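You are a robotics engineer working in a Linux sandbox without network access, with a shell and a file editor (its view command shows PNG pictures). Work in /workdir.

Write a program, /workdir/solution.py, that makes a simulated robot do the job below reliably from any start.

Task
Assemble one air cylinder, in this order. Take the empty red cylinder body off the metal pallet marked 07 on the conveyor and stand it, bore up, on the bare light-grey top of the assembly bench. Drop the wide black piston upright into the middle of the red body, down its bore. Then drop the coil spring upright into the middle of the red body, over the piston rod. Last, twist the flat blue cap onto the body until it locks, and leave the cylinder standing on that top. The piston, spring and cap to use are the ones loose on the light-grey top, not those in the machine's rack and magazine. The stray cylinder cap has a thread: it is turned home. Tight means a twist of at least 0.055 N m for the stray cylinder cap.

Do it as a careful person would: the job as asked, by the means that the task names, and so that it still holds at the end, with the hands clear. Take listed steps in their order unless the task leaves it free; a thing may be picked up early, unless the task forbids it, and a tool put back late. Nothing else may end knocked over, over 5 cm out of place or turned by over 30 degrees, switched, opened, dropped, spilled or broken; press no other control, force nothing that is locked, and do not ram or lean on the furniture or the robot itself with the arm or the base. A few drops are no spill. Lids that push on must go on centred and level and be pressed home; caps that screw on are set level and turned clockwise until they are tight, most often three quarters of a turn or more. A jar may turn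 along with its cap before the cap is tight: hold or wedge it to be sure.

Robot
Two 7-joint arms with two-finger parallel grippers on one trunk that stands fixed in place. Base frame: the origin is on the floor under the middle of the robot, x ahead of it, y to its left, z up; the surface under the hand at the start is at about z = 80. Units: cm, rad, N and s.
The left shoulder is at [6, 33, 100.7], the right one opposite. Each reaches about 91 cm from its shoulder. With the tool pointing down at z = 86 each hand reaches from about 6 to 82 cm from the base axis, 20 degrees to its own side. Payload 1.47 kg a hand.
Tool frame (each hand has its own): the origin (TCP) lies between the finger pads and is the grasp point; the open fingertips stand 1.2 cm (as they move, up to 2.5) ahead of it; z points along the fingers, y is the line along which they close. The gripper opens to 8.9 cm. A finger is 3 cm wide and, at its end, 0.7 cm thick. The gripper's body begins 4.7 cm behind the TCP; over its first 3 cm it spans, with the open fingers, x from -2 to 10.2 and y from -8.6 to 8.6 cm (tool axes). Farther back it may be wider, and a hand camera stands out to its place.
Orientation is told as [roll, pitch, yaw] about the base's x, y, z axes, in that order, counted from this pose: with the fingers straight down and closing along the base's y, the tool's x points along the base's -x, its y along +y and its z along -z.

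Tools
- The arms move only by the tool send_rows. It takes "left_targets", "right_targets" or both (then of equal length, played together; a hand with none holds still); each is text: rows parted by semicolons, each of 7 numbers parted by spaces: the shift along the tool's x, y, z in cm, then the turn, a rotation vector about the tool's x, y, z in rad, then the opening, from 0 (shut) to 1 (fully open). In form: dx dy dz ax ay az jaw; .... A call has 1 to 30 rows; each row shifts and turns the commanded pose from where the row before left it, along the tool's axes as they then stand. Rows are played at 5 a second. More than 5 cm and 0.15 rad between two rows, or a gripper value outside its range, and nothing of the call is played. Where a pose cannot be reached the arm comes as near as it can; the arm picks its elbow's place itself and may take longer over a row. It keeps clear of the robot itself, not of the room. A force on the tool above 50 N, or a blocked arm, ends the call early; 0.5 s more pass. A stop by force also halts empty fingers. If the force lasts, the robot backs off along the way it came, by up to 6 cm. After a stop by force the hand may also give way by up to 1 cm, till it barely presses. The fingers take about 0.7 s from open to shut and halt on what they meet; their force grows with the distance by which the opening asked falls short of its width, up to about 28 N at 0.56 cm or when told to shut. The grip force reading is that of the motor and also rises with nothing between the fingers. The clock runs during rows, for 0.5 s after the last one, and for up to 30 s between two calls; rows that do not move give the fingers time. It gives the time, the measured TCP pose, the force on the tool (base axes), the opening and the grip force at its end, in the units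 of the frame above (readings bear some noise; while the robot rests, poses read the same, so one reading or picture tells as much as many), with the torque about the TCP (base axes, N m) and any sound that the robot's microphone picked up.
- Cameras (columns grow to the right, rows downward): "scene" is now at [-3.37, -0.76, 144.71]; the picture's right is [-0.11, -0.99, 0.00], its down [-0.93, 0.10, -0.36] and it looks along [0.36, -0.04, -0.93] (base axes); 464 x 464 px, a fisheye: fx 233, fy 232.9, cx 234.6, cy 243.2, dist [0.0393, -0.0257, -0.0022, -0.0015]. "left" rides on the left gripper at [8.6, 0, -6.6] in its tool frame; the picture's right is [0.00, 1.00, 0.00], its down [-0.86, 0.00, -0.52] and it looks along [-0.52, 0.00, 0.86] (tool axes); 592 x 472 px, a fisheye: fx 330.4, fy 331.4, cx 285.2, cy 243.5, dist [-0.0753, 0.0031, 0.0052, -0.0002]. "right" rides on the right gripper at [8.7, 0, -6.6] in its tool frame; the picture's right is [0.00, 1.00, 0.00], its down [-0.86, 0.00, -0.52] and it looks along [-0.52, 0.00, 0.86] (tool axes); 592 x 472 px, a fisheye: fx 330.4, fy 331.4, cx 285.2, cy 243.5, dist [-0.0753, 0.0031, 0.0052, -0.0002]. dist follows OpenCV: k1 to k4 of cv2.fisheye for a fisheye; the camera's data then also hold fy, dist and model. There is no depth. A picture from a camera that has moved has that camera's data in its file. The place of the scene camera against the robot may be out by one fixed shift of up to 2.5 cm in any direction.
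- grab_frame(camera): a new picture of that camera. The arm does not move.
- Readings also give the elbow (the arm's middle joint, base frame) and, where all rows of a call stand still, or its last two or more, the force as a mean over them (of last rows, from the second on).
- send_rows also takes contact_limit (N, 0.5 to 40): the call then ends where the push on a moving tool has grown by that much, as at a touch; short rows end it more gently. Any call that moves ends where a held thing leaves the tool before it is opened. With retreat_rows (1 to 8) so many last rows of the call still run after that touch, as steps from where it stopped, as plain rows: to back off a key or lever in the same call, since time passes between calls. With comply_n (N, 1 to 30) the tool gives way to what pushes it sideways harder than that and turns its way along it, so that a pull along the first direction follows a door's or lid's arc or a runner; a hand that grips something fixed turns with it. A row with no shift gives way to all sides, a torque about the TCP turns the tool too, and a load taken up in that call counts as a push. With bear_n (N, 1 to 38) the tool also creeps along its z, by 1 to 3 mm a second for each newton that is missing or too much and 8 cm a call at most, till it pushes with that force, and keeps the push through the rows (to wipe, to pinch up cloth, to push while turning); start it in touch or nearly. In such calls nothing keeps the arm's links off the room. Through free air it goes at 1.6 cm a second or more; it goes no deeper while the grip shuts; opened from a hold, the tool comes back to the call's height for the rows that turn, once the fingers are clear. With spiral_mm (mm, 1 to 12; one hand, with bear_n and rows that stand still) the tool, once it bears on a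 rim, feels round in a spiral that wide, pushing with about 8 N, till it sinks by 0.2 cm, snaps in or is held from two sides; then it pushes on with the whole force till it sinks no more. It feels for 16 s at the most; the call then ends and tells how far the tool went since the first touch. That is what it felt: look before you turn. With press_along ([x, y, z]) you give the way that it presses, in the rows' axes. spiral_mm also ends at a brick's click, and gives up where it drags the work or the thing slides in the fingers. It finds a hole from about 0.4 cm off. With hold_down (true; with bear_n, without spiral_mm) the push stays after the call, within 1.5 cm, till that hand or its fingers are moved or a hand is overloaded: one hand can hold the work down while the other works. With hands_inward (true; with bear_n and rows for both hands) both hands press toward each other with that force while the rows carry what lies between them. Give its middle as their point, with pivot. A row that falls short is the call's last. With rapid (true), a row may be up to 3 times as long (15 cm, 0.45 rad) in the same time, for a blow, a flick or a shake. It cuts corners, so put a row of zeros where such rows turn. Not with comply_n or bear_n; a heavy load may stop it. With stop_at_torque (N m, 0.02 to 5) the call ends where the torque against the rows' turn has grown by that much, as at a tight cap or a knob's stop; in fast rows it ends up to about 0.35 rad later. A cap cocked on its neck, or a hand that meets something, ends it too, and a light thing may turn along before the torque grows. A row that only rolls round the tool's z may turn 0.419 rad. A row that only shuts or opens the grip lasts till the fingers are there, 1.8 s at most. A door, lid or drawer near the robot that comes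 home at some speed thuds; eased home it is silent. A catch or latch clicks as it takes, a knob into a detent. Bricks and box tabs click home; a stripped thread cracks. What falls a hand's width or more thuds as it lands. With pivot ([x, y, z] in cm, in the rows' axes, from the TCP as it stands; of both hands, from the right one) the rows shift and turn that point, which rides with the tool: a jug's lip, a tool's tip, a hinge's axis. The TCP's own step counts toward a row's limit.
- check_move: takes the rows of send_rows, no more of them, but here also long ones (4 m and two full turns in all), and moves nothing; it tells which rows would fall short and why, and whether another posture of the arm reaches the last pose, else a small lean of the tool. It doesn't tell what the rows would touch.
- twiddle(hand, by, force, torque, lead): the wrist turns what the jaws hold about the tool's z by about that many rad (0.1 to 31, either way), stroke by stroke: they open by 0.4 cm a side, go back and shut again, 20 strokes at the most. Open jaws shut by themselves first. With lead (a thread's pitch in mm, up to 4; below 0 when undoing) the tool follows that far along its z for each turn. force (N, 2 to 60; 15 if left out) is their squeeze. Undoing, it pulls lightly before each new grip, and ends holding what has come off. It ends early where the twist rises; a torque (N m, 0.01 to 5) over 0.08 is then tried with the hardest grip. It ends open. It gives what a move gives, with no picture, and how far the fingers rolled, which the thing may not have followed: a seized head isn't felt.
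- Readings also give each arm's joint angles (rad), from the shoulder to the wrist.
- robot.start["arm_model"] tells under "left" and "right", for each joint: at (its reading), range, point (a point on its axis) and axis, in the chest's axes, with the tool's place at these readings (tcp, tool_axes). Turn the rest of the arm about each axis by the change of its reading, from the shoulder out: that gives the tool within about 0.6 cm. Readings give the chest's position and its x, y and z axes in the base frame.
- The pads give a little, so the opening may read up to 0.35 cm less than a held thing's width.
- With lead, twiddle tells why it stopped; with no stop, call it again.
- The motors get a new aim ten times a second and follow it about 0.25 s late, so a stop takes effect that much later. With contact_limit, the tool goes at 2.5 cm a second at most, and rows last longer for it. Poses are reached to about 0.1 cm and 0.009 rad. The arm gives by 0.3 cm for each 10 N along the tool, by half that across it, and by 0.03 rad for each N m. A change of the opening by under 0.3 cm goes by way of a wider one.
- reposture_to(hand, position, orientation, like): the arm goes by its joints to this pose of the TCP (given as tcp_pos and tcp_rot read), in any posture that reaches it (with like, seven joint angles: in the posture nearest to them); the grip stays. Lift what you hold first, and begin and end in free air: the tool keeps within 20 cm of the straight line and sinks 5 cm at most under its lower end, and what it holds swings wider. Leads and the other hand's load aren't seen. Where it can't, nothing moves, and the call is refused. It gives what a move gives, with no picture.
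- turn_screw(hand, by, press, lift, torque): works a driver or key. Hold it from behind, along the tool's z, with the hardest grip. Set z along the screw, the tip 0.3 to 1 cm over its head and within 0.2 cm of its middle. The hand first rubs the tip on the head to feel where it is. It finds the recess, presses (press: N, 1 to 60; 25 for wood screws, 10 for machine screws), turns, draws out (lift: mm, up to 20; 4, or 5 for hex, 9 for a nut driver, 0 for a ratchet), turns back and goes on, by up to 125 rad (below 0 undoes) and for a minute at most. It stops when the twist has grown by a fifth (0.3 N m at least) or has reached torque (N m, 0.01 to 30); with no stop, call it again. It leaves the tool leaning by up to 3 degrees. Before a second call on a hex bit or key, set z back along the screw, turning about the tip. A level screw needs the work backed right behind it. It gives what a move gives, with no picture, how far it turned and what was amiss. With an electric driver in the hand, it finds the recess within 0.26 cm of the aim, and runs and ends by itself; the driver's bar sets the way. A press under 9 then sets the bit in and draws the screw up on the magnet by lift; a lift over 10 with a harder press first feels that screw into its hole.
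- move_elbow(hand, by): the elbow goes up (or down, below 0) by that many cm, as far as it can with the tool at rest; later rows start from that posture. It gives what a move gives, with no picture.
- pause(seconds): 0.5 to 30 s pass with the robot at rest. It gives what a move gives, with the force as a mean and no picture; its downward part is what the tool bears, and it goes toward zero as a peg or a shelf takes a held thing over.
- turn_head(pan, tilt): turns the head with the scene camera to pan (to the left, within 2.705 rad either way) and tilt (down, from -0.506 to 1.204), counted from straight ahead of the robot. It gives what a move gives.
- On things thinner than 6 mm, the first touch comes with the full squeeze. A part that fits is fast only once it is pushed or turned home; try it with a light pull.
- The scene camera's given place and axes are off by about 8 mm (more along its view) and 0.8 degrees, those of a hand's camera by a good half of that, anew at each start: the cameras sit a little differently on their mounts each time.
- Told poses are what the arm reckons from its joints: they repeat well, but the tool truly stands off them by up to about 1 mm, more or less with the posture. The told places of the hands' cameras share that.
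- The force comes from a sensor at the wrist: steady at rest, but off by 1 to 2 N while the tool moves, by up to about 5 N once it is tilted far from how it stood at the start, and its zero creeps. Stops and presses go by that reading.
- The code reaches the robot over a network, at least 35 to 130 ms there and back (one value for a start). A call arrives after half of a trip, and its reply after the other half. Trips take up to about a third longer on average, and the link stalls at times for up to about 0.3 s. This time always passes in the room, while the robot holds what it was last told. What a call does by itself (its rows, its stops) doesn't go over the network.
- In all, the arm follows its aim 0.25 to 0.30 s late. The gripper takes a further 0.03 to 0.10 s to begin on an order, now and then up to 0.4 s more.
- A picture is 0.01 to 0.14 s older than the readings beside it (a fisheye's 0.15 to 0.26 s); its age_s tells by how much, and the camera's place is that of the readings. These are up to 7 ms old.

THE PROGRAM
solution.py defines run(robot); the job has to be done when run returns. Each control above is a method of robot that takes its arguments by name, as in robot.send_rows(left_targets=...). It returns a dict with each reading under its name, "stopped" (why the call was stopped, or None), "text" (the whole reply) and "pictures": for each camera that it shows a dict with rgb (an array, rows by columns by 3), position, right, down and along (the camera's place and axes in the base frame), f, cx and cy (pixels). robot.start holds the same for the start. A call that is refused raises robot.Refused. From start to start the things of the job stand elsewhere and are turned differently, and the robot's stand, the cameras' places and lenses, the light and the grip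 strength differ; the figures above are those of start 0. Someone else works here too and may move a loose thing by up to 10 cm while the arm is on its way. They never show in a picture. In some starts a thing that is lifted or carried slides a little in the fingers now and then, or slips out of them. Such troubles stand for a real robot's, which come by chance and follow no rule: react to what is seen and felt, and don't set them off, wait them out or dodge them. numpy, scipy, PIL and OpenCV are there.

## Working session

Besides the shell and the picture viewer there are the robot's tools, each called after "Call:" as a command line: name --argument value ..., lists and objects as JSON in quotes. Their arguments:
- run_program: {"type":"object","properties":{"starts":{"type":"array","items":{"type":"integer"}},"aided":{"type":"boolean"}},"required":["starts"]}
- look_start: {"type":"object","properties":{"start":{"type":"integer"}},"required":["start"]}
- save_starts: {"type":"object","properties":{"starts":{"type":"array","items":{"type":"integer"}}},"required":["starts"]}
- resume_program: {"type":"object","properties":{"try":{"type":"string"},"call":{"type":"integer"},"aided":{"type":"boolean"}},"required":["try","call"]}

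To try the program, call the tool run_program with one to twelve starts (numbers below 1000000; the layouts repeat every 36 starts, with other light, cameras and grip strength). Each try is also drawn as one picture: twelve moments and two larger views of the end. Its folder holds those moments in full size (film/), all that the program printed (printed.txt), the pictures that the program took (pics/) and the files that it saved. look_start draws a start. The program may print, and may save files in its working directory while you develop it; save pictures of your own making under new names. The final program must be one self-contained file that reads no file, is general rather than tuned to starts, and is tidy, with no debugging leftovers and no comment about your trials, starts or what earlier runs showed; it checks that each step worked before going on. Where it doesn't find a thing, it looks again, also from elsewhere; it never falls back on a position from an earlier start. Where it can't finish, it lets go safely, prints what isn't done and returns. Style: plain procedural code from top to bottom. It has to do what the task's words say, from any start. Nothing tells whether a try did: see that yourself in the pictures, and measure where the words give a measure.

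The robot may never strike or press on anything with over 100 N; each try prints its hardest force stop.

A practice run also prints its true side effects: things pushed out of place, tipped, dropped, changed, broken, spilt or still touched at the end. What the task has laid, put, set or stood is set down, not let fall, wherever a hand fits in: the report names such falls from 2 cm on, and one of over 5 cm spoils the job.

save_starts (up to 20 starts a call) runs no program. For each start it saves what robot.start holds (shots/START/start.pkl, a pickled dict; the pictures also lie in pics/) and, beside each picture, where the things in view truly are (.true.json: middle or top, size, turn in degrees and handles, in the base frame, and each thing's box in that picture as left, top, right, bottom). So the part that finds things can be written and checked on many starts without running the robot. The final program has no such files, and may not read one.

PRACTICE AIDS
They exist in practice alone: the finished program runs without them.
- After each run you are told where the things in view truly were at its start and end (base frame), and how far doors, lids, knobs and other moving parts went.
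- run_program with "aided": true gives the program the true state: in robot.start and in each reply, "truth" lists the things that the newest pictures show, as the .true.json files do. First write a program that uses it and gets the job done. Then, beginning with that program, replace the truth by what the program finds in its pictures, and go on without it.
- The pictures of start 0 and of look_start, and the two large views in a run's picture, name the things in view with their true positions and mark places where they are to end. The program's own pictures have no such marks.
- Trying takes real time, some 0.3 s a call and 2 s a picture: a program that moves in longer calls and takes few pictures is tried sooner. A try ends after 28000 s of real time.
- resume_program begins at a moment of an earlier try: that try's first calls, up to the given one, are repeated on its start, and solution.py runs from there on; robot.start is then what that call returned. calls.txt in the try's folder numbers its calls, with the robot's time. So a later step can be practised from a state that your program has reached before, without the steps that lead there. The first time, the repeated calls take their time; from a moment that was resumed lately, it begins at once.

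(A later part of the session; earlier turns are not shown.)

View /workdir/v/a.png

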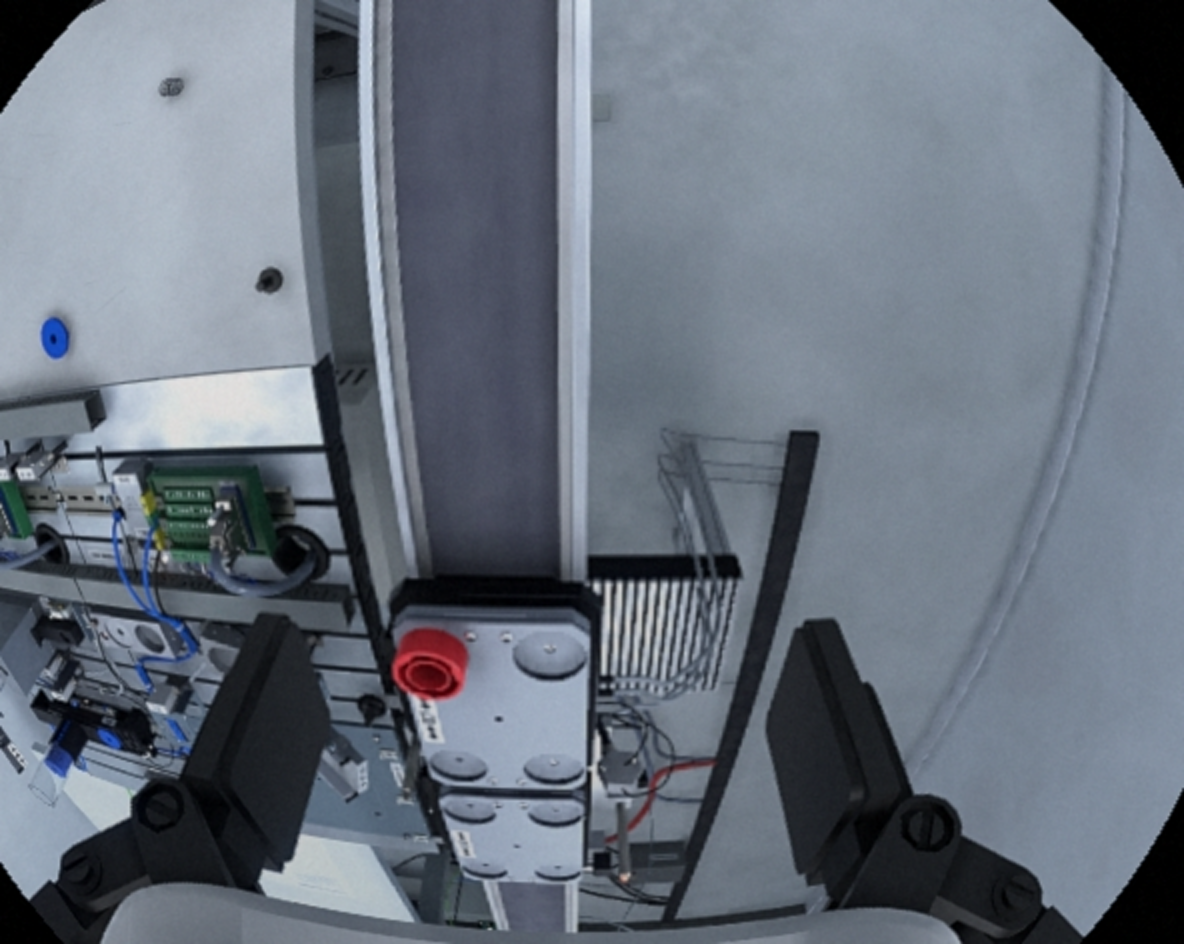

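View /workdir/v/b.png

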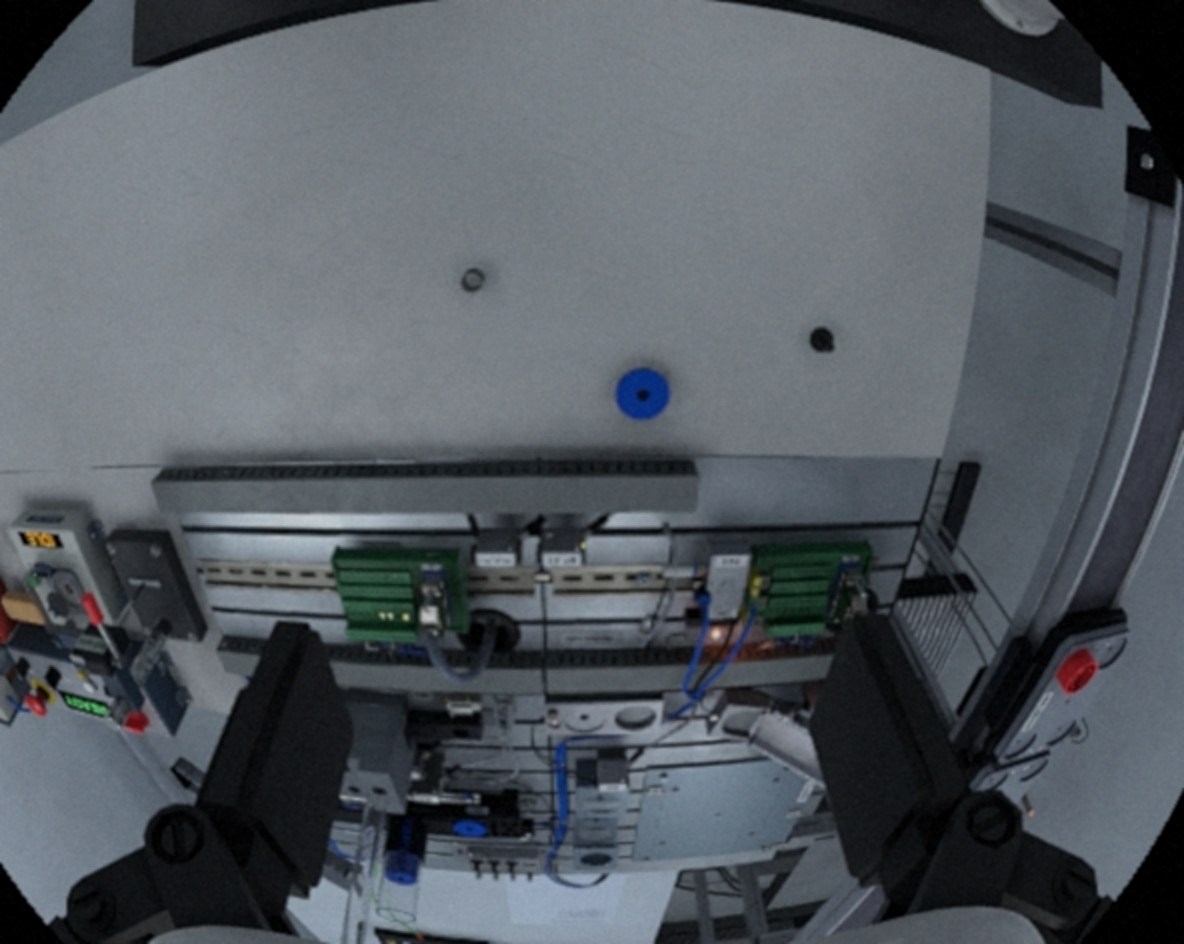

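View /workdir/v/c.png

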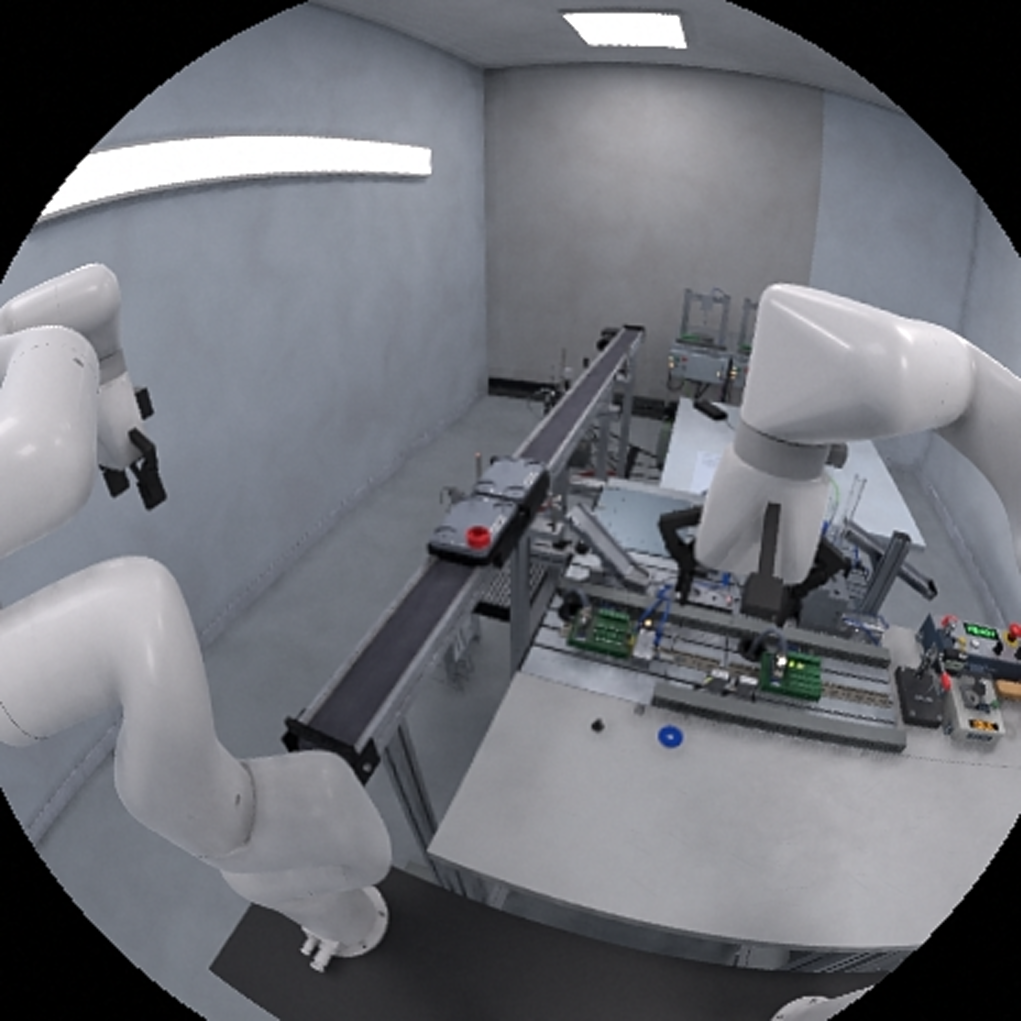

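```bash
cd /workdir; cat > lib0.py <<'E'
import time, pickle
import numpy as np, cv2
from scipy.spatial.transform import Rotation as Rot
R0 = np.diag([-1.0, 1.0, -1.0])
S = {}
def ori(roll=0, pitch=0, yaw=0):
    return Rot.from_euler('xyz', [roll, pitch, yaw]).as_matrix() @ R0
def note(r):
    S['r'] = r
    return r
def pose(h):
    r = S['r']
    return np.array(r[h + '_tcp_pos'], float), ori(*r[h + '_tcp_rot'])
def init(robot):
    S['robot'] = robot; note(robot.start)
    S['jaw'] = {h: min(1.0, robot.start[h+'_finger_gap']/8.88) for h in ('left','right')}
    S['cmd'] = {h: pose(h) for h in ('left','right')}
    S['shots'] = []
def rows_to(h, p, R, jaw, step=4.0, astep=0.14, hold=0):
    p0, Ra = S['cmd'][h]
    rv = Rot.from_matrix(Ra.T @ R).as_rotvec()
    n = int(max(1, np.ceil(np.linalg.norm(p - p0) / step), np.ceil(np.linalg.norm(rv) / astep)))
    rows = []
    for i in range(n):
        Ri = Ra @ Rot.from_rotvec(rv * i / n).as_matrix()
        rows.append([*(Ri.T @ (p - p0) / n), *(rv / n), jaw])
    rows += [[0, 0, 0, 0, 0, 0, jaw]] * hold
    return rows
def txt(rows):
    return '; '.join(' '.join('%.5f' % v for v in r) for r in rows)
def move(h, p=None, R=None, jaw=None, step=4.0, astep=0.14, hold=0, **kw):
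    p = S['cmd'][h][0] if p is None else np.array(p, float)
    R = S['cmd'][h][1] if R is None else R
    jaw = S['jaw'][h] if jaw is None else jaw
    rows = rows_to(h, p, R, jaw, step, astep, hold)
    S['jaw'][h] = jaw
    for i in range(0, len(rows), 30):
        t=time.time()
        r = note(S['robot'].send_rows(**{h + '_targets': txt(rows[i:i + 30])}, **kw))
        if r['stopped']: break
    S['cmd'][h] = pose(h) if r['stopped'] else (p, R)
    pm, Rm = pose(h)
    print('move', h, np.round(p, 2), 'err', np.round(pm - p, 2), np.round(Rot.from_matrix(Rm @ R.T).as_rotvec(), 3), 'F', r[h+'_force'], 'T', r[h+'_wrist_torque'], 'gap', r[h+'_finger_gap'], r[h+'_grip_force'], 'stop', r['stopped'], 'pics', list(r.get('pictures', {})), 't', r['time'])
    return r
def shot(cam, tag=''):
    r = S['robot'].grab_frame(camera=cam)
    p = r['pictures'][cam]
    S['shots'].append(dict(tag=tag, cam=cam, pic=dict(p), r={k: v for k, v in S['r'].items() if k != 'pictures'}, truth=r.get('truth')))
    return r
def dump():
    pickle.dump(S['shots'], open('shots.pkl', 'wb'))
def truth(r, name):
    for t in r['truth']:
        if name in t['name']: return t
E
cat > t1.py <<'E'
def run(robot):
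    init(robot)
    print(robot.start['truth'])
    h='left'
    r=move('right',[30,-35,115],ori())
    print(r['text']); print(r.keys())
    r=move(h,[60,36.5,112],ori()); r=shot(h,'body_far'); print(r['text']); print(r.keys())
    move(h,[64.7,36.5,104],ori()); shot(h,'body_mid')
    move(h,[69,36.5,102],ori()); shot(h,'body_near')
    move(h,[69,36.5,112],ori())
    move(h,[45,10,112],ori()); shot(h,'bench')
    for n,p in (('piston',[43.9,11.2]),('cap',[48.5,-2.3]),('spring',[39.8,-14.1])):
        move(h,[p[0],p[1],90],ori()); shot(h,n+'_90')
        move(h,[p[0],p[1],84],ori()); shot(h,n+'_84')
        move(h,[p[0],p[1],90],ori())
    move(h,[35,0,88],ori())
    for jaw in (1,0.7,0.5,0.3,0.15,0.0):
        move(h,[35,0,83.2],ori(),jaw=jaw,hold=3)
        shot(h,'jaw%g'%jaw)
        r=move(h,[35,0,80.6],ori(),step=0.15,contact_limit=3)
        print(r['text'])
        r=note(robot.pause(seconds=0.5)); print(r['left_tcp_pos'],r['left_force'])
        r=move(h,pose(h)[0]+[0,0,1],ori())
    dump()
E
cat lib0.py t1.py > solution.py
```

```text
(no output)
```

Call:
run_program --starts '[1]' --aided true

```text
start 1: the program ran to its end; ended at 60 s after 56 calls; force stops 0; side effects: none; picture: runs/004_start1/film.png
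truly, at the start (base frame, cm): wide-bore cylinder body middle [64.8, 36.5, 98.1], turned -78.0 degrees; bench top top [36.5, -37.3, 80.0], turned -90.0 degrees; wide piston middle [43.9, 11.2, 81.0], turned 154.0 degrees; coil spring middle [39.8, -14.1, 80.7], turned 161.0 degrees; stray cylinder cap middle [48.5, -2.3, 80.4], turned -90.0 degrees; workpiece pallet middle [70.5, 39.8, 95.4], turned -90.0 degrees; right plug front thumb screw middle [63.4, -18.8, 86.0], turned to 0.0 degrees (shut 0.0, open 270.0); left signal plug middle [65.7, 16.7, 85.1], turned -90.0 degrees; left signal cable middle [69.0, 20.1, 85.8]; right signal plug middle [65.7, -18.8, 85.1], turned -90.0 degrees; right signal cable middle [69.1, -16.1, 86.2]
truly, at the end (base frame, cm): wide-bore cylinder body middle [64.8, 36.5, 98.1], turned -78.0 degrees; bench top top [36.5, -37.3, 80.0], turned -90.0 degrees; wide piston middle [43.9, 11.2, 81.0], turned 154.0 degrees; coil spring middle [39.8, -14.1, 80.7], turned 161.0 degrees; stray cylinder cap middle [48.5, -2.3, 80.4], turned -90.0 degrees; left plug front thumb screw middle [63.4, 16.7, 86.0], turned to 0.0 degrees (shut 0.0, open 270.0); left signal plug middle [65.7, 16.7, 85.1], turned -90.0 degrees; right signal plug middle [65.7, -18.8, 85.1], turned -90.0 degrees; right signal cable middle [69.1, -16.1, 86.2]; gauge lever middle [60.6, -47.3, 94.0], turned to -0.0 degrees (shut 0.0, open 55.0); left signal cable middle [69.0, 20.1, 85.8]
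truly, parts that move: right plug front thumb screw turns from 0 (shut) to 270 (open) degrees: 0 at the start, 0 to 0 on the way, 0 at the end; gauge lever turns from 0 (shut) to 55 (open) degrees: -0 at the start, -0 to -0 on the way, -0 at the end; gauge zero key slides from 0 (shut) to 3 (open) mm: -0 at the start, -0 to -0 on the way, -0 at the end; left clamp knob turns from 0 (shut) to 90 (open) degrees: 0 at the start, 0 to 0 on the way, 0 at the end; left plug front thumb screw turns from 0 (shut) to 270 (open) degrees: 0 at the start, 0 to 0 on the way, 0 at the end; coupler strap slides from 0 (shut) to 8 (open) mm: 0 at the start, 0 to 0 on the way, 0 at the end; right clamp knob turns from 0 (shut) to 90 (open) degrees: 0 at the start, 0 to 0 on the way, 0 at the end; left plug rear thumb screw turns from 0 (shut) to 270 (open) degrees: 0 at the start, 0 to 0 on the way, 0 at the end
.464]
left_elbow: [32.29, 42.2, 111.21]
right_tcp_pos: [30.01, -34.92, 114.96]
right_tcp_rot: [0.0, 0.0, 0.0]
right_force: [-0.1, 0.4, 0.2]
right_wrist_torque: [-0.06, -0.01, 0.0]
right_finger_gap: 8.88
right_grip_force: 0.0
right_joint angles: [0.559, -0.812, -0.323, 2.119, -0.239, 1.801, -2.866]
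right_elbow: [-8.2, -43.88, 124.5]
left joints allow a turn about the tool's z of: [1.571, -5.061]
chest position: [0.02, 0.0, 100.68]
chest axes: [[1.0, 0.0, 0.0], [0.0, 1.0, 0.0], [0.0, 0.0, 1.0]]
head pan, tilt: [-0.223, 1.051]
stopped in row 7 (left hand): the force on the tool changed by as much as was asked; the commanded pose now lies on the row's line, as far along as the tool got
[35.05, -0.0, 82.53] [-0.3, 0.3, -0.1]
move left [35.05  0.   83.53] err [-0.03  0.03 -0.06] [-0.002 -0.002  0.002] F [-0.1, -0.1, -0.3] T [0.03, -0.02, 0.01] gap 1.28 0.2 stop None pics [] t 54.2
move left [35.   0.  83.2] err [-0.07  0.04 -0.03] [-0.002 -0.002  0.002] F [0.0, 0.0, -0.2] T [0.01, 0.0, 0.0] gap 0.0 22.7 stop None pics [] t 55.6
move left [35.   0.  80.6] err [-0.02  0.02  1.83] [-0.002 -0.002  0.002] F [0.0, 0.3, 0.3] T [-0.01, 0.01, 0.0] gap 0.0 23.0 stop stopped in row 8 (left hand): the force on the tool changed by as much as was asked; the commanded pose now lies on the row's line, as far along as the tool got pics [] t 57.9
time: 57.9
left_tcp_pos: [34.98, 0.02, 82.43]
left_tcp_rot: [-0.002, -0.002, 0.002]
left_force: [0.0, 0.3, 0.3]
left_wrist_torque: [-0.01, 0.01, 0.0]
left_finger_gap: 0.0
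left_grip_force: 23.0
left_joint angles: [2.611, -1.204, -1.534, 2.236, -1.258, 1.375, -1.459]
left_elbow: [32.2, 42.33, 111.41]
right_tcp_pos: [30.01, -34.92, 114.96]
right_tcp_rot: [0.0, 0.0, 0.0]
right_force: [0.1, 0.2, -0.2]
right_wrist_torque: [-0.03, 0.02, 0.0]
right_finger_gap: 8.88
right_grip_force: 0.1
right_joint angles: [0.559, -0.812, -0.323, 2.119, -0.239, 1.801, -2.866]
right_elbow: [-8.2, -43.88, 124.5]
left joints allow a turn about the tool's z of: [1.571, -5.061]
chest position: [0.02, 0.0, 100.68]
chest axes: [[1.0, 0.0, 0.0], [0.0, 1.0, 0.0], [0.0, 0.0, 1.0]]
head pan, tilt: [-0.223, 1.051]
stopped in row 8 (left hand): the force on the tool changed by as much as was asked; the commanded pose now lies on the row's line, as far along as the tool got
[34.99, 0.02, 82.43] [0.2, 0.1, 0.0]
move left [3.499e+01 2.000e-02 8.343e+01] err [-0.07  0.04  0.05] [-0.002 -0.003  0.002] F [0.0, 0.2, -0.3] T [-0.01, 0.01, 0.02] gap 0.0 22.9 stop None pics [] t 59.9
```

```bash
cd /workdir; ls runs/004_start1 runs/004_start1/*/; grep -E "^move|^\[" runs/004_start1/printed.txt | cut -c1-200 | sed 's/stopped in row.*/STOP/'; head -5 runs/004_start1/calls.txt | cut -c1-300; grep -n dict_keys runs/004_start1/printed.txt
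```

```text
runs/004_start1:
calls.txt
film
film.png
pics
printed.txt
shots.pkl
solution.py

runs/004_start1/film/:
00_0s.png
01_6s.png
02_11s.png
03_18s.png
04_24s.png
05_29s.png
06_35s.png
07_41s.png
08_47s.png
09_52s.png
10_58s.png
11_60s.png

runs/004_start1/pics/:
000_left.json
000_left.png
000_right.json
000_right.png
000_scene.json
000_scene.png
003_left.json
003_left.png
006_left.json
006_left.png
008_left.json
008_left.png
012_left.json
012_left.png
014_left.json
014_left.png
016_left.json
016_left.png
020_left.json
020_left.png
022_left.json
022_left.png
025_left.json
025_left.png
028_left.json
028_left.png
032_left.json
032_left.png
038_left.json
038_left.png
044_left.json
044_left.png
050_left.json
050_left.png
056_left.json
056_left.png
062_left.json
062_left.png
[{'name': 'wide-bore cylinder body', 'centre': [64.8, 36.5, 98.1], 'size': [4.0, 4.0, 2.5], 'yaw': -78.0, 'tilt': 0, 'foot_top_z': [96.8, 99.3]}, {'name': 'bench top', 'top': [36.5, -37.3, 80.0], 'siz
move right [ 30. -35. 115.] err [ 0.01  0.06 -0.08] [0.002 0.    0.   ] F [0.3, 0.4, -0.3] T [-0.05, 0.05, 0.01] gap 8.88 0.2 stop None pics [] t 2.4
move left [ 60.   36.5 112. ] err [-0.02 -0.07  0.05] [-0.002  0.004  0.002] F [0.2, 0.2, -0.1] T [-0.04, 0.02, 0.0] gap 8.88 0.2 stop None pics [] t 4.4
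move left [ 64.7  36.5 104. ] err [ 0.   -0.06  0.03] [-0.     0.004  0.002] F [-0.3, -0.3, 0.0] T [0.03, -0.02, 0.01] gap 8.88 0.0 stop None pics [] t 5.8
move left [ 69.   36.5 102. ] err [0.04 0.06 0.  ] [-0.     0.004  0.003] F [-0.1, 0.2, -0.2] T [-0.03, -0.01, 0.0] gap 8.88 0.0 stop None pics [] t 6.9
move left [ 69.   36.5 112. ] err [-0.14 -0.04 -2.24] [ 0.    -0.003  0.003] F [-0.1, 0.2, -0.5] T [-0.01, 0.0, -0.01] gap 8.88 0.2 stop None pics [] t 8.6
move left [ 45.  10. 112.] err [-0.21 -0.03 -2.37] [ 0.005 -0.002  0.004] F [0.2, 0.4, -0.2] T [-0.06, 0.04, 0.01] gap 8.88 0.0 stop None pics [] t 11.3
move left [43.9 11.2 90. ] err [-0.27 -0.07 -2.41] [0.005 0.    0.002] F [-0.3, -0.1, -0.1] T [0.01, -0.03, 0.01] gap 8.88 0.0 stop None pics [] t 13.3
move left [43.9 11.2 84. ] err [-0.13 -0.03 -2.38] [0.005 0.002 0.002] F [-0.1, 0.1, 0.2] T [0.0, -0.01, 0.0] gap 8.88 0.0 stop None pics [] t 14.4
move left [43.9 11.2 90. ] err [-0.16  0.03 -2.4 ] [ 0.002 -0.002  0.003] F [0.2, 0.5, -0.2] T [-0.06, 0.01, -0.01] gap 8.88 0.0 stop None pics [] t 15.6
move left [48.5 -2.3 90. ] err [-0.09  0.09 -2.34] [ 0.004 -0.002  0.003] F [-0.2, 0.0, -0.2] T [0.02, -0.01, 0.0] gap 8.88 0.1 stop None pics [] t 17.9
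move left [48.5 -2.3 84. ] err [-0.15  0.01 -2.33] [0.005 0.    0.002] F [-0.3, 0.4, 0.0] T [-0.05, -0.04, 0.0] gap 8.88 0.0 stop None pics [] t 19.0
move left [48.5 -2.3 90. ] err [-0.16 -0.06 -2.42] [0.003 0.    0.004] F [0.0, 0.0, 0.0] T [0.0, 0.01, 0.01] gap 8.88 0.0 stop None pics [] t 21.0
move left [ 39.8 -14.1  90. ] err [ 1.42  2.16 -2.52] [-0.004 -0.002  0.002] F [0.3, 0.2, 0.3] T [-0.02, 0.04, 0.0] gap 8.88 0.0 stop None pics [] t 22.5
move left [ 39.8 -14.1  84. ] err [ 1.45  2.18 -2.32] [-0.004 -0.002  0.002] F [-0.1, -0.2, -0.2] T [0.03, -0.01, 0.0] gap 8.88 0.0 stop None pics [] t 23.6
move left [ 39.8 -14.1  90. ] err [ 1.53  2.27 -2.46] [-0.002 -0.002  0.002] F [0.4, -0.1, -0.3] T [0.03, 0.06, 0.0] gap 8.88 0.0 stop None pics [] t 24.8
move left [35.  0. 88.] err [ 1.46  2.19 -2.46] [-0.005 -0.003  0.002] F [0.3, 0.0, -0.1] T [0.0, 0.06, 0.01] gap 8.88 0.0 stop None pics [] t 26.2
move left [35.   0.  83.2] err [ 1.47  2.16 -2.  ] [ 0.002 -0.002  0.002] F [-1.2, 2.8, 10.9] T [0.19, 0.1, 0.03] gap 8.92 0.5 stop None pics [] t 27.9
move left [35.   0.  80.6] err [1.44 2.16 0.61] [0.002 0.    0.002] F [-0.3, 0.2, 1.1] T [0.05, 0.04, 0.03] gap 8.88 0.4 stop STOP
[36.46, 2.17, 81.22] [-0.3, 0.3, 0.5]
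move left [36.46  2.17 82.22] err [0.07 0.04 0.  ] [-0.001 -0.002  0.002] F [0.0, 0.0, -0.4] T [0.0, -0.01, 0.0] gap 8.88 0.0 stop None pics [] t 31.0
move left [35.   0.  83.2] err [0.03 0.04 0.  ] [-0.001 -0.002  0.002] F [0.1, 0.1, 0.0] T [-0.02, 0.01, 0.0] gap 6.2 0.0 stop None pics [] t 32.5
move left [35.   0.  80.6] err [0.04 0.04 1.45] [ 0.    -0.002  0.002] F [-0.2, 0.2, 0.4] T [0.03, 0.03, -0.01] gap 6.2 0.0 stop STOP
[35.05, 0.04, 82.05] [-0.1, 0.0, 0.2]
move left [3.505e+01 4.000e-02 8.305e+01] err [0.   0.04 0.03] [-0.001 -0.002  0.002] F [0.2, 0.0, -0.1] T [0.0, 0.03, 0.01] gap 6.2 0.0 stop None pics [] t 37.3
move left [35.   0.  83.2] err [ 0.02 -0.03 -0.03] [-0.002 -0.001 -0.007] F [-0.1, 0.2, -0.3] T [-0.03, 0.0, 0.0] gap 4.4 0.0 stop None pics [] t 38.8
move left [35.   0.  80.6] err [ 0.01 -0.03  1.76] [-0.    -0.001 -0.007] F [-0.3, 0.1, 0.3] T [-0.01, 0.02, 0.01] gap 4.4 0.3 stop STOP
[35.02, -0.03, 82.36] [-0.3, 0.3, -0.1]
move left [ 3.502e+01 -3.000e-02  8.336e+01] err [-0.04  0.06  0.03] [-0.002 -0.002  0.002] F [-0.1, -0.2, -0.1] T [0.03, 0.01, 0.0] gap 4.4 0.0 stop None pics [] t 43.2
move left [35.   0.  83.2] err [ 0.    0.02 -0.01] [-0.002 -0.002  0.002] F [0.1, 0.1, -0.3] T [-0.01, 0.02, 0.0] gap 2.68 0.1 stop None pics [] t 44.6
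move left [35.   0.  80.6] err [-0.01  0.01  1.9 ] [ 0.    -0.002  0.002] F [-0.1, 0.2, 0.3] T [0.02, 0.01, 0.01] gap 2.68 1.0 stop STOP
[35.0, 0.01, 82.5] [-0.3, 0.0, 0.2]
move left [3.50e+01 1.00e-02 8.35e+01] err [0.02 0.   0.03] [-0.     0.005  0.002] F [0.2, 0.1, -0.2] T [-0.01, 0.04, 0.0] gap 2.68 0.1 stop None pics [] t 48.7
move left [35.   0.  83.2] err [-0.01 -0.01  0.  ] [-0.     0.005  0.002] F [-0.2, 0.2, -0.1] T [-0.04, -0.02, 0.0] gap 1.28 0.2 stop None pics [] t 50.2
move left [35.   0.  80.6] err [ 0.03 -0.    1.93] [-0.     0.005  0.002] F [-0.3, 0.5, 0.0] T [-0.05, 0.0, 0.0] gap 1.28 0.0 stop STOP
[35.05, -0.0, 82.53] [-0.3, 0.3, -0.1]
move left [35.05  0.   83.53] err [-0.03  0.03 -0.06] [-0.002 -0.002  0.002] F [-0.1, -0.1, -0.3] T [0.03, -0.02, 0.01] gap 1.28 0.2 stop None pics [] t 54.2
move left [35.   0.  83.2] err [-0.07  0.04 -0.03] [-0.002 -0.002  0.002] F [0.0, 0.0, -0.2] T [0.01, 0.0, 0.0] gap 0.0 22.7 stop None pics [] t 55.6
move left [35.   0.  80.6] err [-0.02  0.02  1.83] [-0.002 -0.002  0.002] F [0.0, 0.3, 0.3] T [-0.01, 0.01, 0.0] gap 0.0 23.0 stop STOP
[34.99, 0.02, 82.43] [0.2, 0.1, 0.0]
move left [3.499e+01 2.000e-02 8.343e+01] err [-0.07  0.04  0.05] [-0.002 -0.003  0.002] F [0.0, 0.2, -0.3] T [-0.01, 0.01, 0.02] gap 0.0 22.9 stop None pics [] t 59.9
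1 2.4 s send_rows
2 4.4 s send_rows
3 4.5 s grab_frame
4 5.8 s send_rows
5 5.9 s grab_frame
24:dict_keys(['stopped', 'text', 'time', 'left_tcp_pos', 'left_tcp_rot', 'left_force', 'left_wrist_torque', 'left_finger_gap', 'left_grip_force', 'left_joint angles', 'left_elbow', 'right_tcp_pos', 'right_tcp_rot', 'right_force', 'right_wrist_torque', 'right_finger_gap', 'right_grip_force', 'right_joint angles', 'right_elbow', "right joints allow a turn about the tool's z of", 'chest position', 'chest axes', 'head pan, tilt', 'truth', 'pictures'])
27:dict_keys(['stopped', 'text', 'taken', 'truth', 'pictures'])
```

View /workdir/runs/004_start1/film.png

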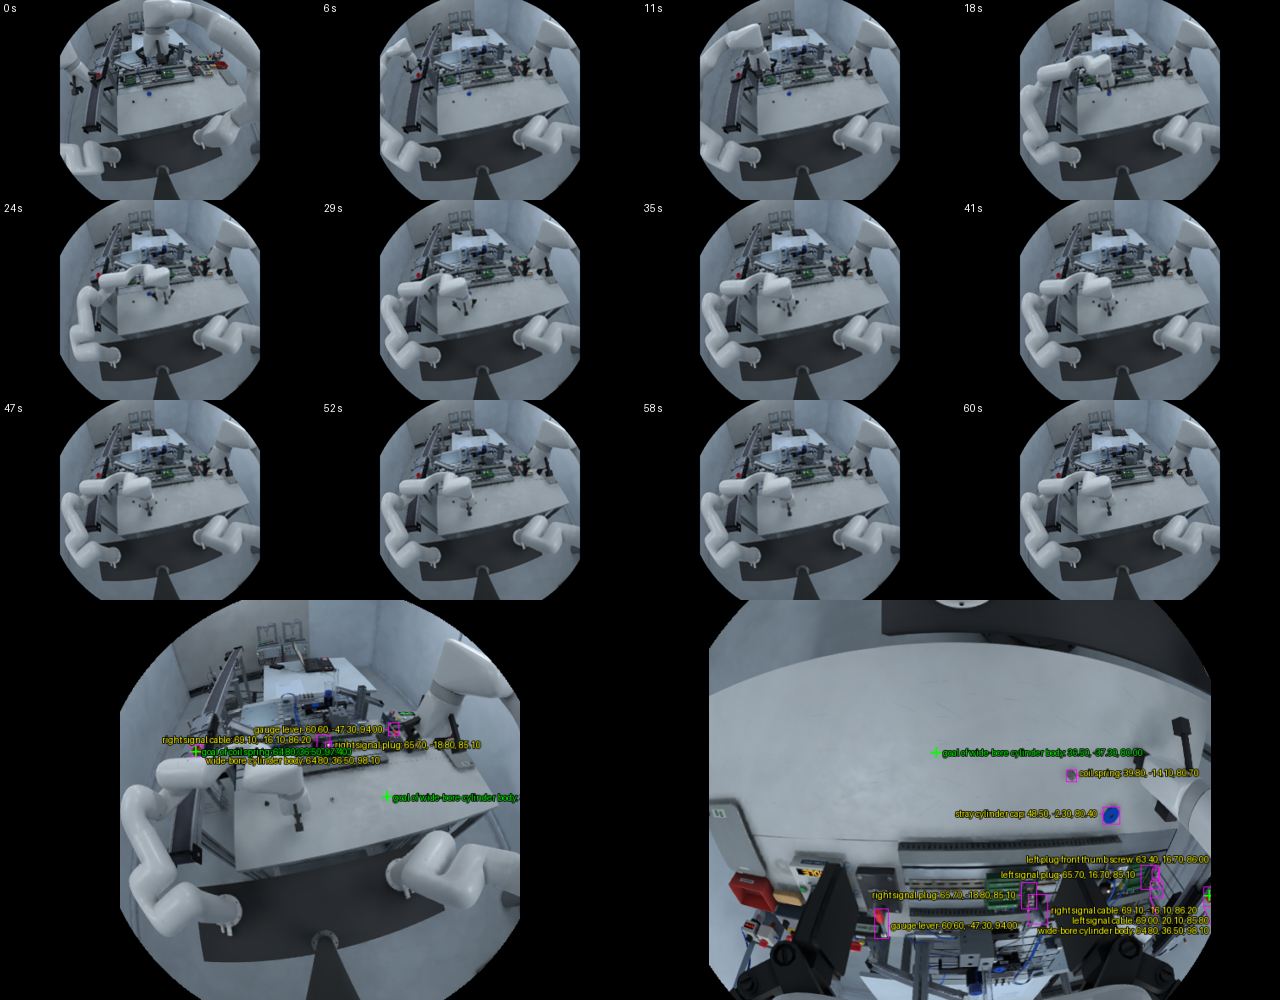

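```bash
cd /workdir; sed -n 3,28p runs/004_start1/printed.txt | cut -c1-400; cat > mont.py <<'E'
import sys,cv2,pickle,numpy as np
# mont.py run out x0 y0 x1 y1 scale cols tags...
a=sys.argv
sh=pickle.load(open(a[1]+'/shots.pkl','rb'))
x0,y0,x1,y1=map(int,a[3:7]); s=float(a[7]); cols=int(a[8]); tags=a[9:]
ims=[]
for i,q in enumerate(sh):
    if tags and not any(q['tag'].startswith(t) or t==str(i) for t in tags): continue
    im=cv2.resize(q['pic']['rgb'][y0:y1,x0:x1,::-1],None,fx=s,fy=s,interpolation=cv2.INTER_CUBIC)
    cv2.putText(im,f"{i} {q['tag']}",(4,16),0,0.5,(0,255,255),1)
    ims.append(im)
while len(ims)%cols: ims.append(ims[0]*0)
cv2.imwrite(a[2],np.vstack([np.hstack(ims[i:i+cols]) for i in range(0,len(ims),cols)]))
E
python3 mont.py runs/004_start1 v/a.png 205 200 365 360 3 3 body_mid body_near piston_84 cap_8 spring_84 piston_90; python3 mont.py runs/004_start1 v/b.png 0 0 592 472 0.8 3 jaw
```

```text
time: 2.4
left_tcp_pos: [35.93, 29.19, 113.84]
left_tcp_rot: [0.0, 0.002, 0.002]
left_force: [0.0, 0.1, -0.2]
left_wrist_torque: [-0.01, 0.01, 0.0]
left_finger_gap: 8.88
left_grip_force: 0.1
left_joint angles: [1.436, -0.911, -0.674, 2.007, -0.543, 1.878, -2.337]
left_elbow: [6.5, 53.9, 121.91]
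right_tcp_pos: [30.01, -34.94, 114.92]
right_tcp_rot: [0.002, 0.0, 0.0]
right_force: [0.3, 0.4, -0.3]
right_wrist_torque: [-0.05, 0.05, 0.01]
right_finger_gap: 8.88
right_grip_force: 0.2
right_joint angles: [0.559, -0.812, -0.325, 2.119, -0.239, 1.801, -2.866]
right_elbow: [-8.18, -43.9, 124.51]
right joints allow a turn about the tool's z of: [6.283, -1.571]
chest position: [0.02, 0.0, 100.68]
chest axes: [[1.0, -0.0001, 0.0], [0.0001, 1.0, 0.0], [0.0, 0.0, 1.0]]
head pan, tilt: [-0.223, 1.051]
dict_keys(['stopped', 'text', 'time', 'left_tcp_pos', 'left_tcp_rot', 'left_force', 'left_wrist_torque', 'left_finger_gap', 'left_grip_force', 'left_joint angles', 'left_elbow', 'right_tcp_pos', 'right_tcp_rot', 'right_force', 'right_wrist_torque', 'right_finger_gap', 'right_grip_force', 'right_joint angles', 'right_elbow', "right joints allow a turn about the tool's z of", 'chest position', 'ches
move left [ 60.   36.5 112. ] err [-0.02 -0.07  0.05] [-0.002  0.004  0.002] F [0.2, 0.2, -0.1] T [-0.04, 0.02, 0.0] gap 8.88 0.2 stop None pics [] t 4.4
taken
dict_keys(['stopped', 'text', 'taken', 'truth', 'pictures'])
move left [ 64.7  36.5 104. ] err [ 0.   -0.06  0.03] [-0.     0.004  0.002] F [-0.3, -0.3, 0.0] T [0.03, -0.02, 0.01] gap 8.88 0.0 stop None pics [] t 5.8
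```

View /workdir/v/a.png

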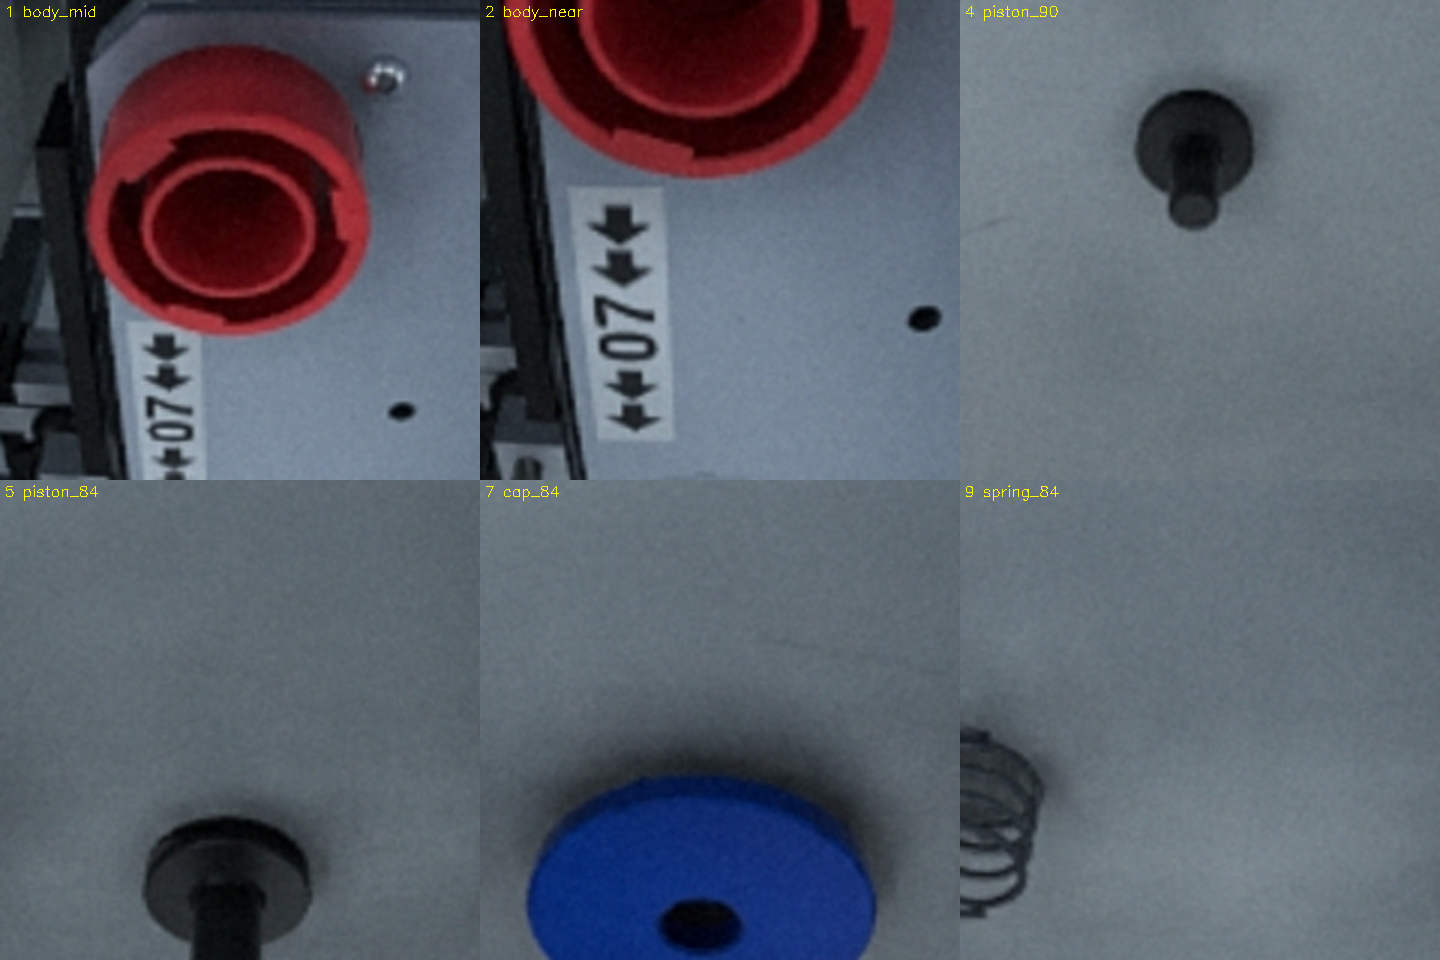

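View /workdir/v/b.png

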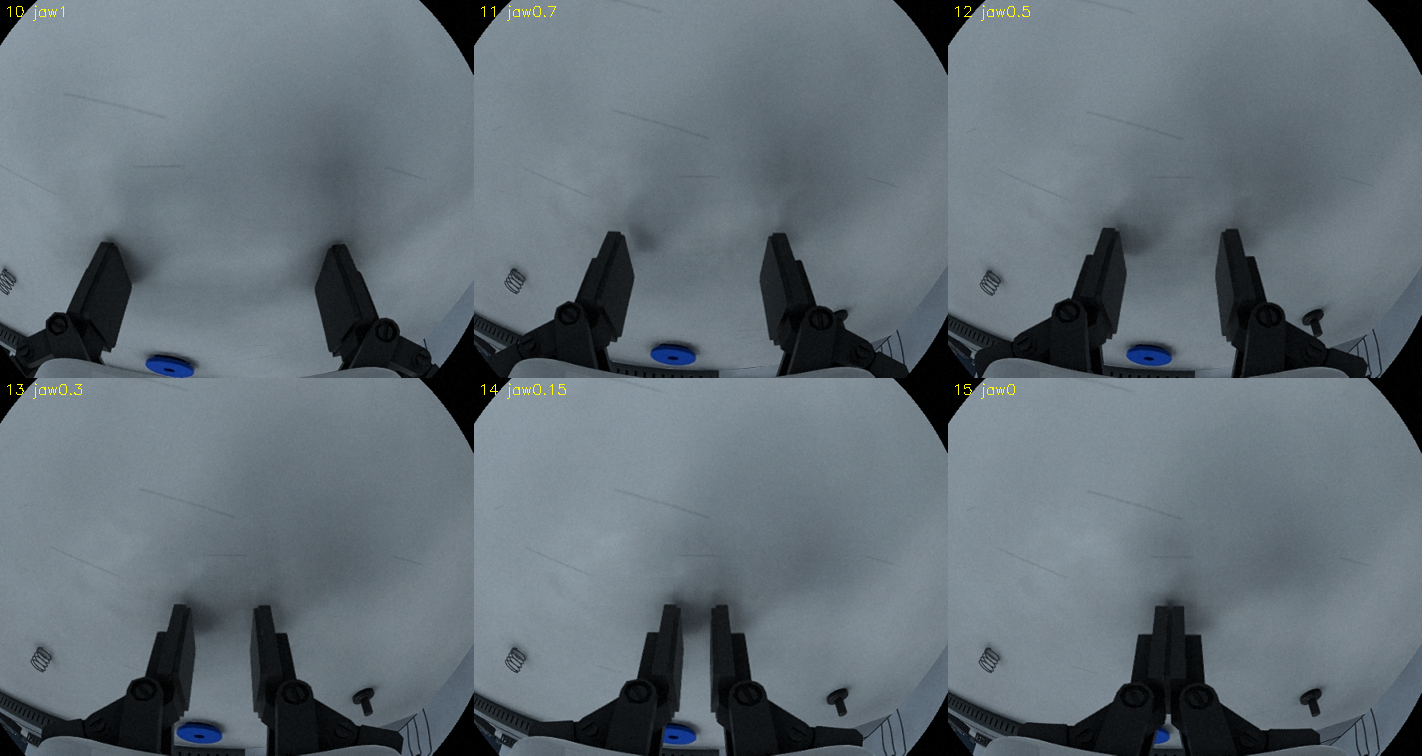

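```bash
cd /workdir; python3 -c "
import pickle
sh=pickle.load(open('runs/004_start1/shots.pkl','rb'))
for q in sh[:11]: print(q['tag'],q['r']['left_tcp_pos'],q['r']['left_joint angles'],q['r']['left_elbow'], q['r']['text'].split('head pan')[1][22:])
"; cat runs/004_start1/calls.txt | sed -n 1,30p | tr '\n' '|'
```

```text
body_far [59.98, 36.43, 112.05] [2.189, -0.731, -1.571, 1.218, -0.761, 1.834, -2.763] [21.59, 45.91, 122.49] ]
body_mid [64.7, 36.44, 104.03] [2.285, -0.862, -1.682, 1.244, -0.864, 1.703, -2.745] [24.79, 46.7, 119.31] ]
body_near [69.04, 36.56, 102.0] [2.489, -0.953, -1.794, 1.002, -0.935, 1.735, -2.808] [28.62, 43.89, 116.68] ]
bench [44.79, 9.97, 109.63] [2.22, -0.642, -1.218, 1.728, -0.602, 1.655, -2.112] [19.61, 42.81, 125.3] ]
piston_90 [43.63, 11.13, 87.59] [2.201, -0.778, -1.511, 2.239, -0.878, 1.155, -1.969] [22.2, 46.29, 121.79] ]
piston_84 [43.77, 11.17, 81.62] [2.306, -0.805, -1.7, 2.276, -0.991, 1.028, -1.918] [24.31, 45.51, 120.5] ]
cap_90 [48.41, -2.21, 87.66] [2.829, -0.855, -1.833, 1.778, -0.883, 1.241, -1.89] [29.5, 35.19, 118.89] ]
cap_84 [48.35, -2.29, 81.67] [2.869, -0.935, -1.925, 1.815, -0.979, 1.148, -1.845] [31.12, 34.88, 116.61] ]
spring_90 [41.22, -11.94, 87.48] [3.058, -1.203, -1.592, 1.662, -1.206, 1.517, -1.574] [33.7, 30.0, 111.11] ]
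spring_84 [41.25, -11.92, 81.68] [3.058, -1.288, -1.66, 1.705, -1.302, 1.445, -1.548] [34.61, 30.2, 108.38] ]
jaw1 [36.47, 2.16, 81.2] [2.548, -1.26, -1.541, 2.257, -1.311, 1.4, -1.496] [32.0, 44.19, 109.79] ]
1 2.4 s send_rows|2 4.4 s send_rows|3 4.5 s grab_frame|4 5.8 s send_rows|5 5.9 s grab_frame|6 6.9 s send_rows|7 7.0 s grab_frame|8 8.6 s send_rows|9 11.3 s send_rows|10 11.4 s grab_frame|11 13.3 s send_rows|12 13.4 s grab_frame|13 14.4 s send_rows|14 14.5 s grab_frame|15 15.6 s send_rows|16 17.9 s send_rows|17 18.0 s grab_frame|18 19.0 s send_rows|19 19.1 s grab_frame|20 21.0 s send_rows|21 22.5 s send_rows|22 22.6 s grab_frame|23 23.6 s send_rows|24 23.7 s grab_frame|25 24.8 s send_rows|26 26.2 s send_rows|27 27.9 s send_rows|28 28.0 s grab_frame|29 29.1 s send_rows|30 30.2 s pause|
```

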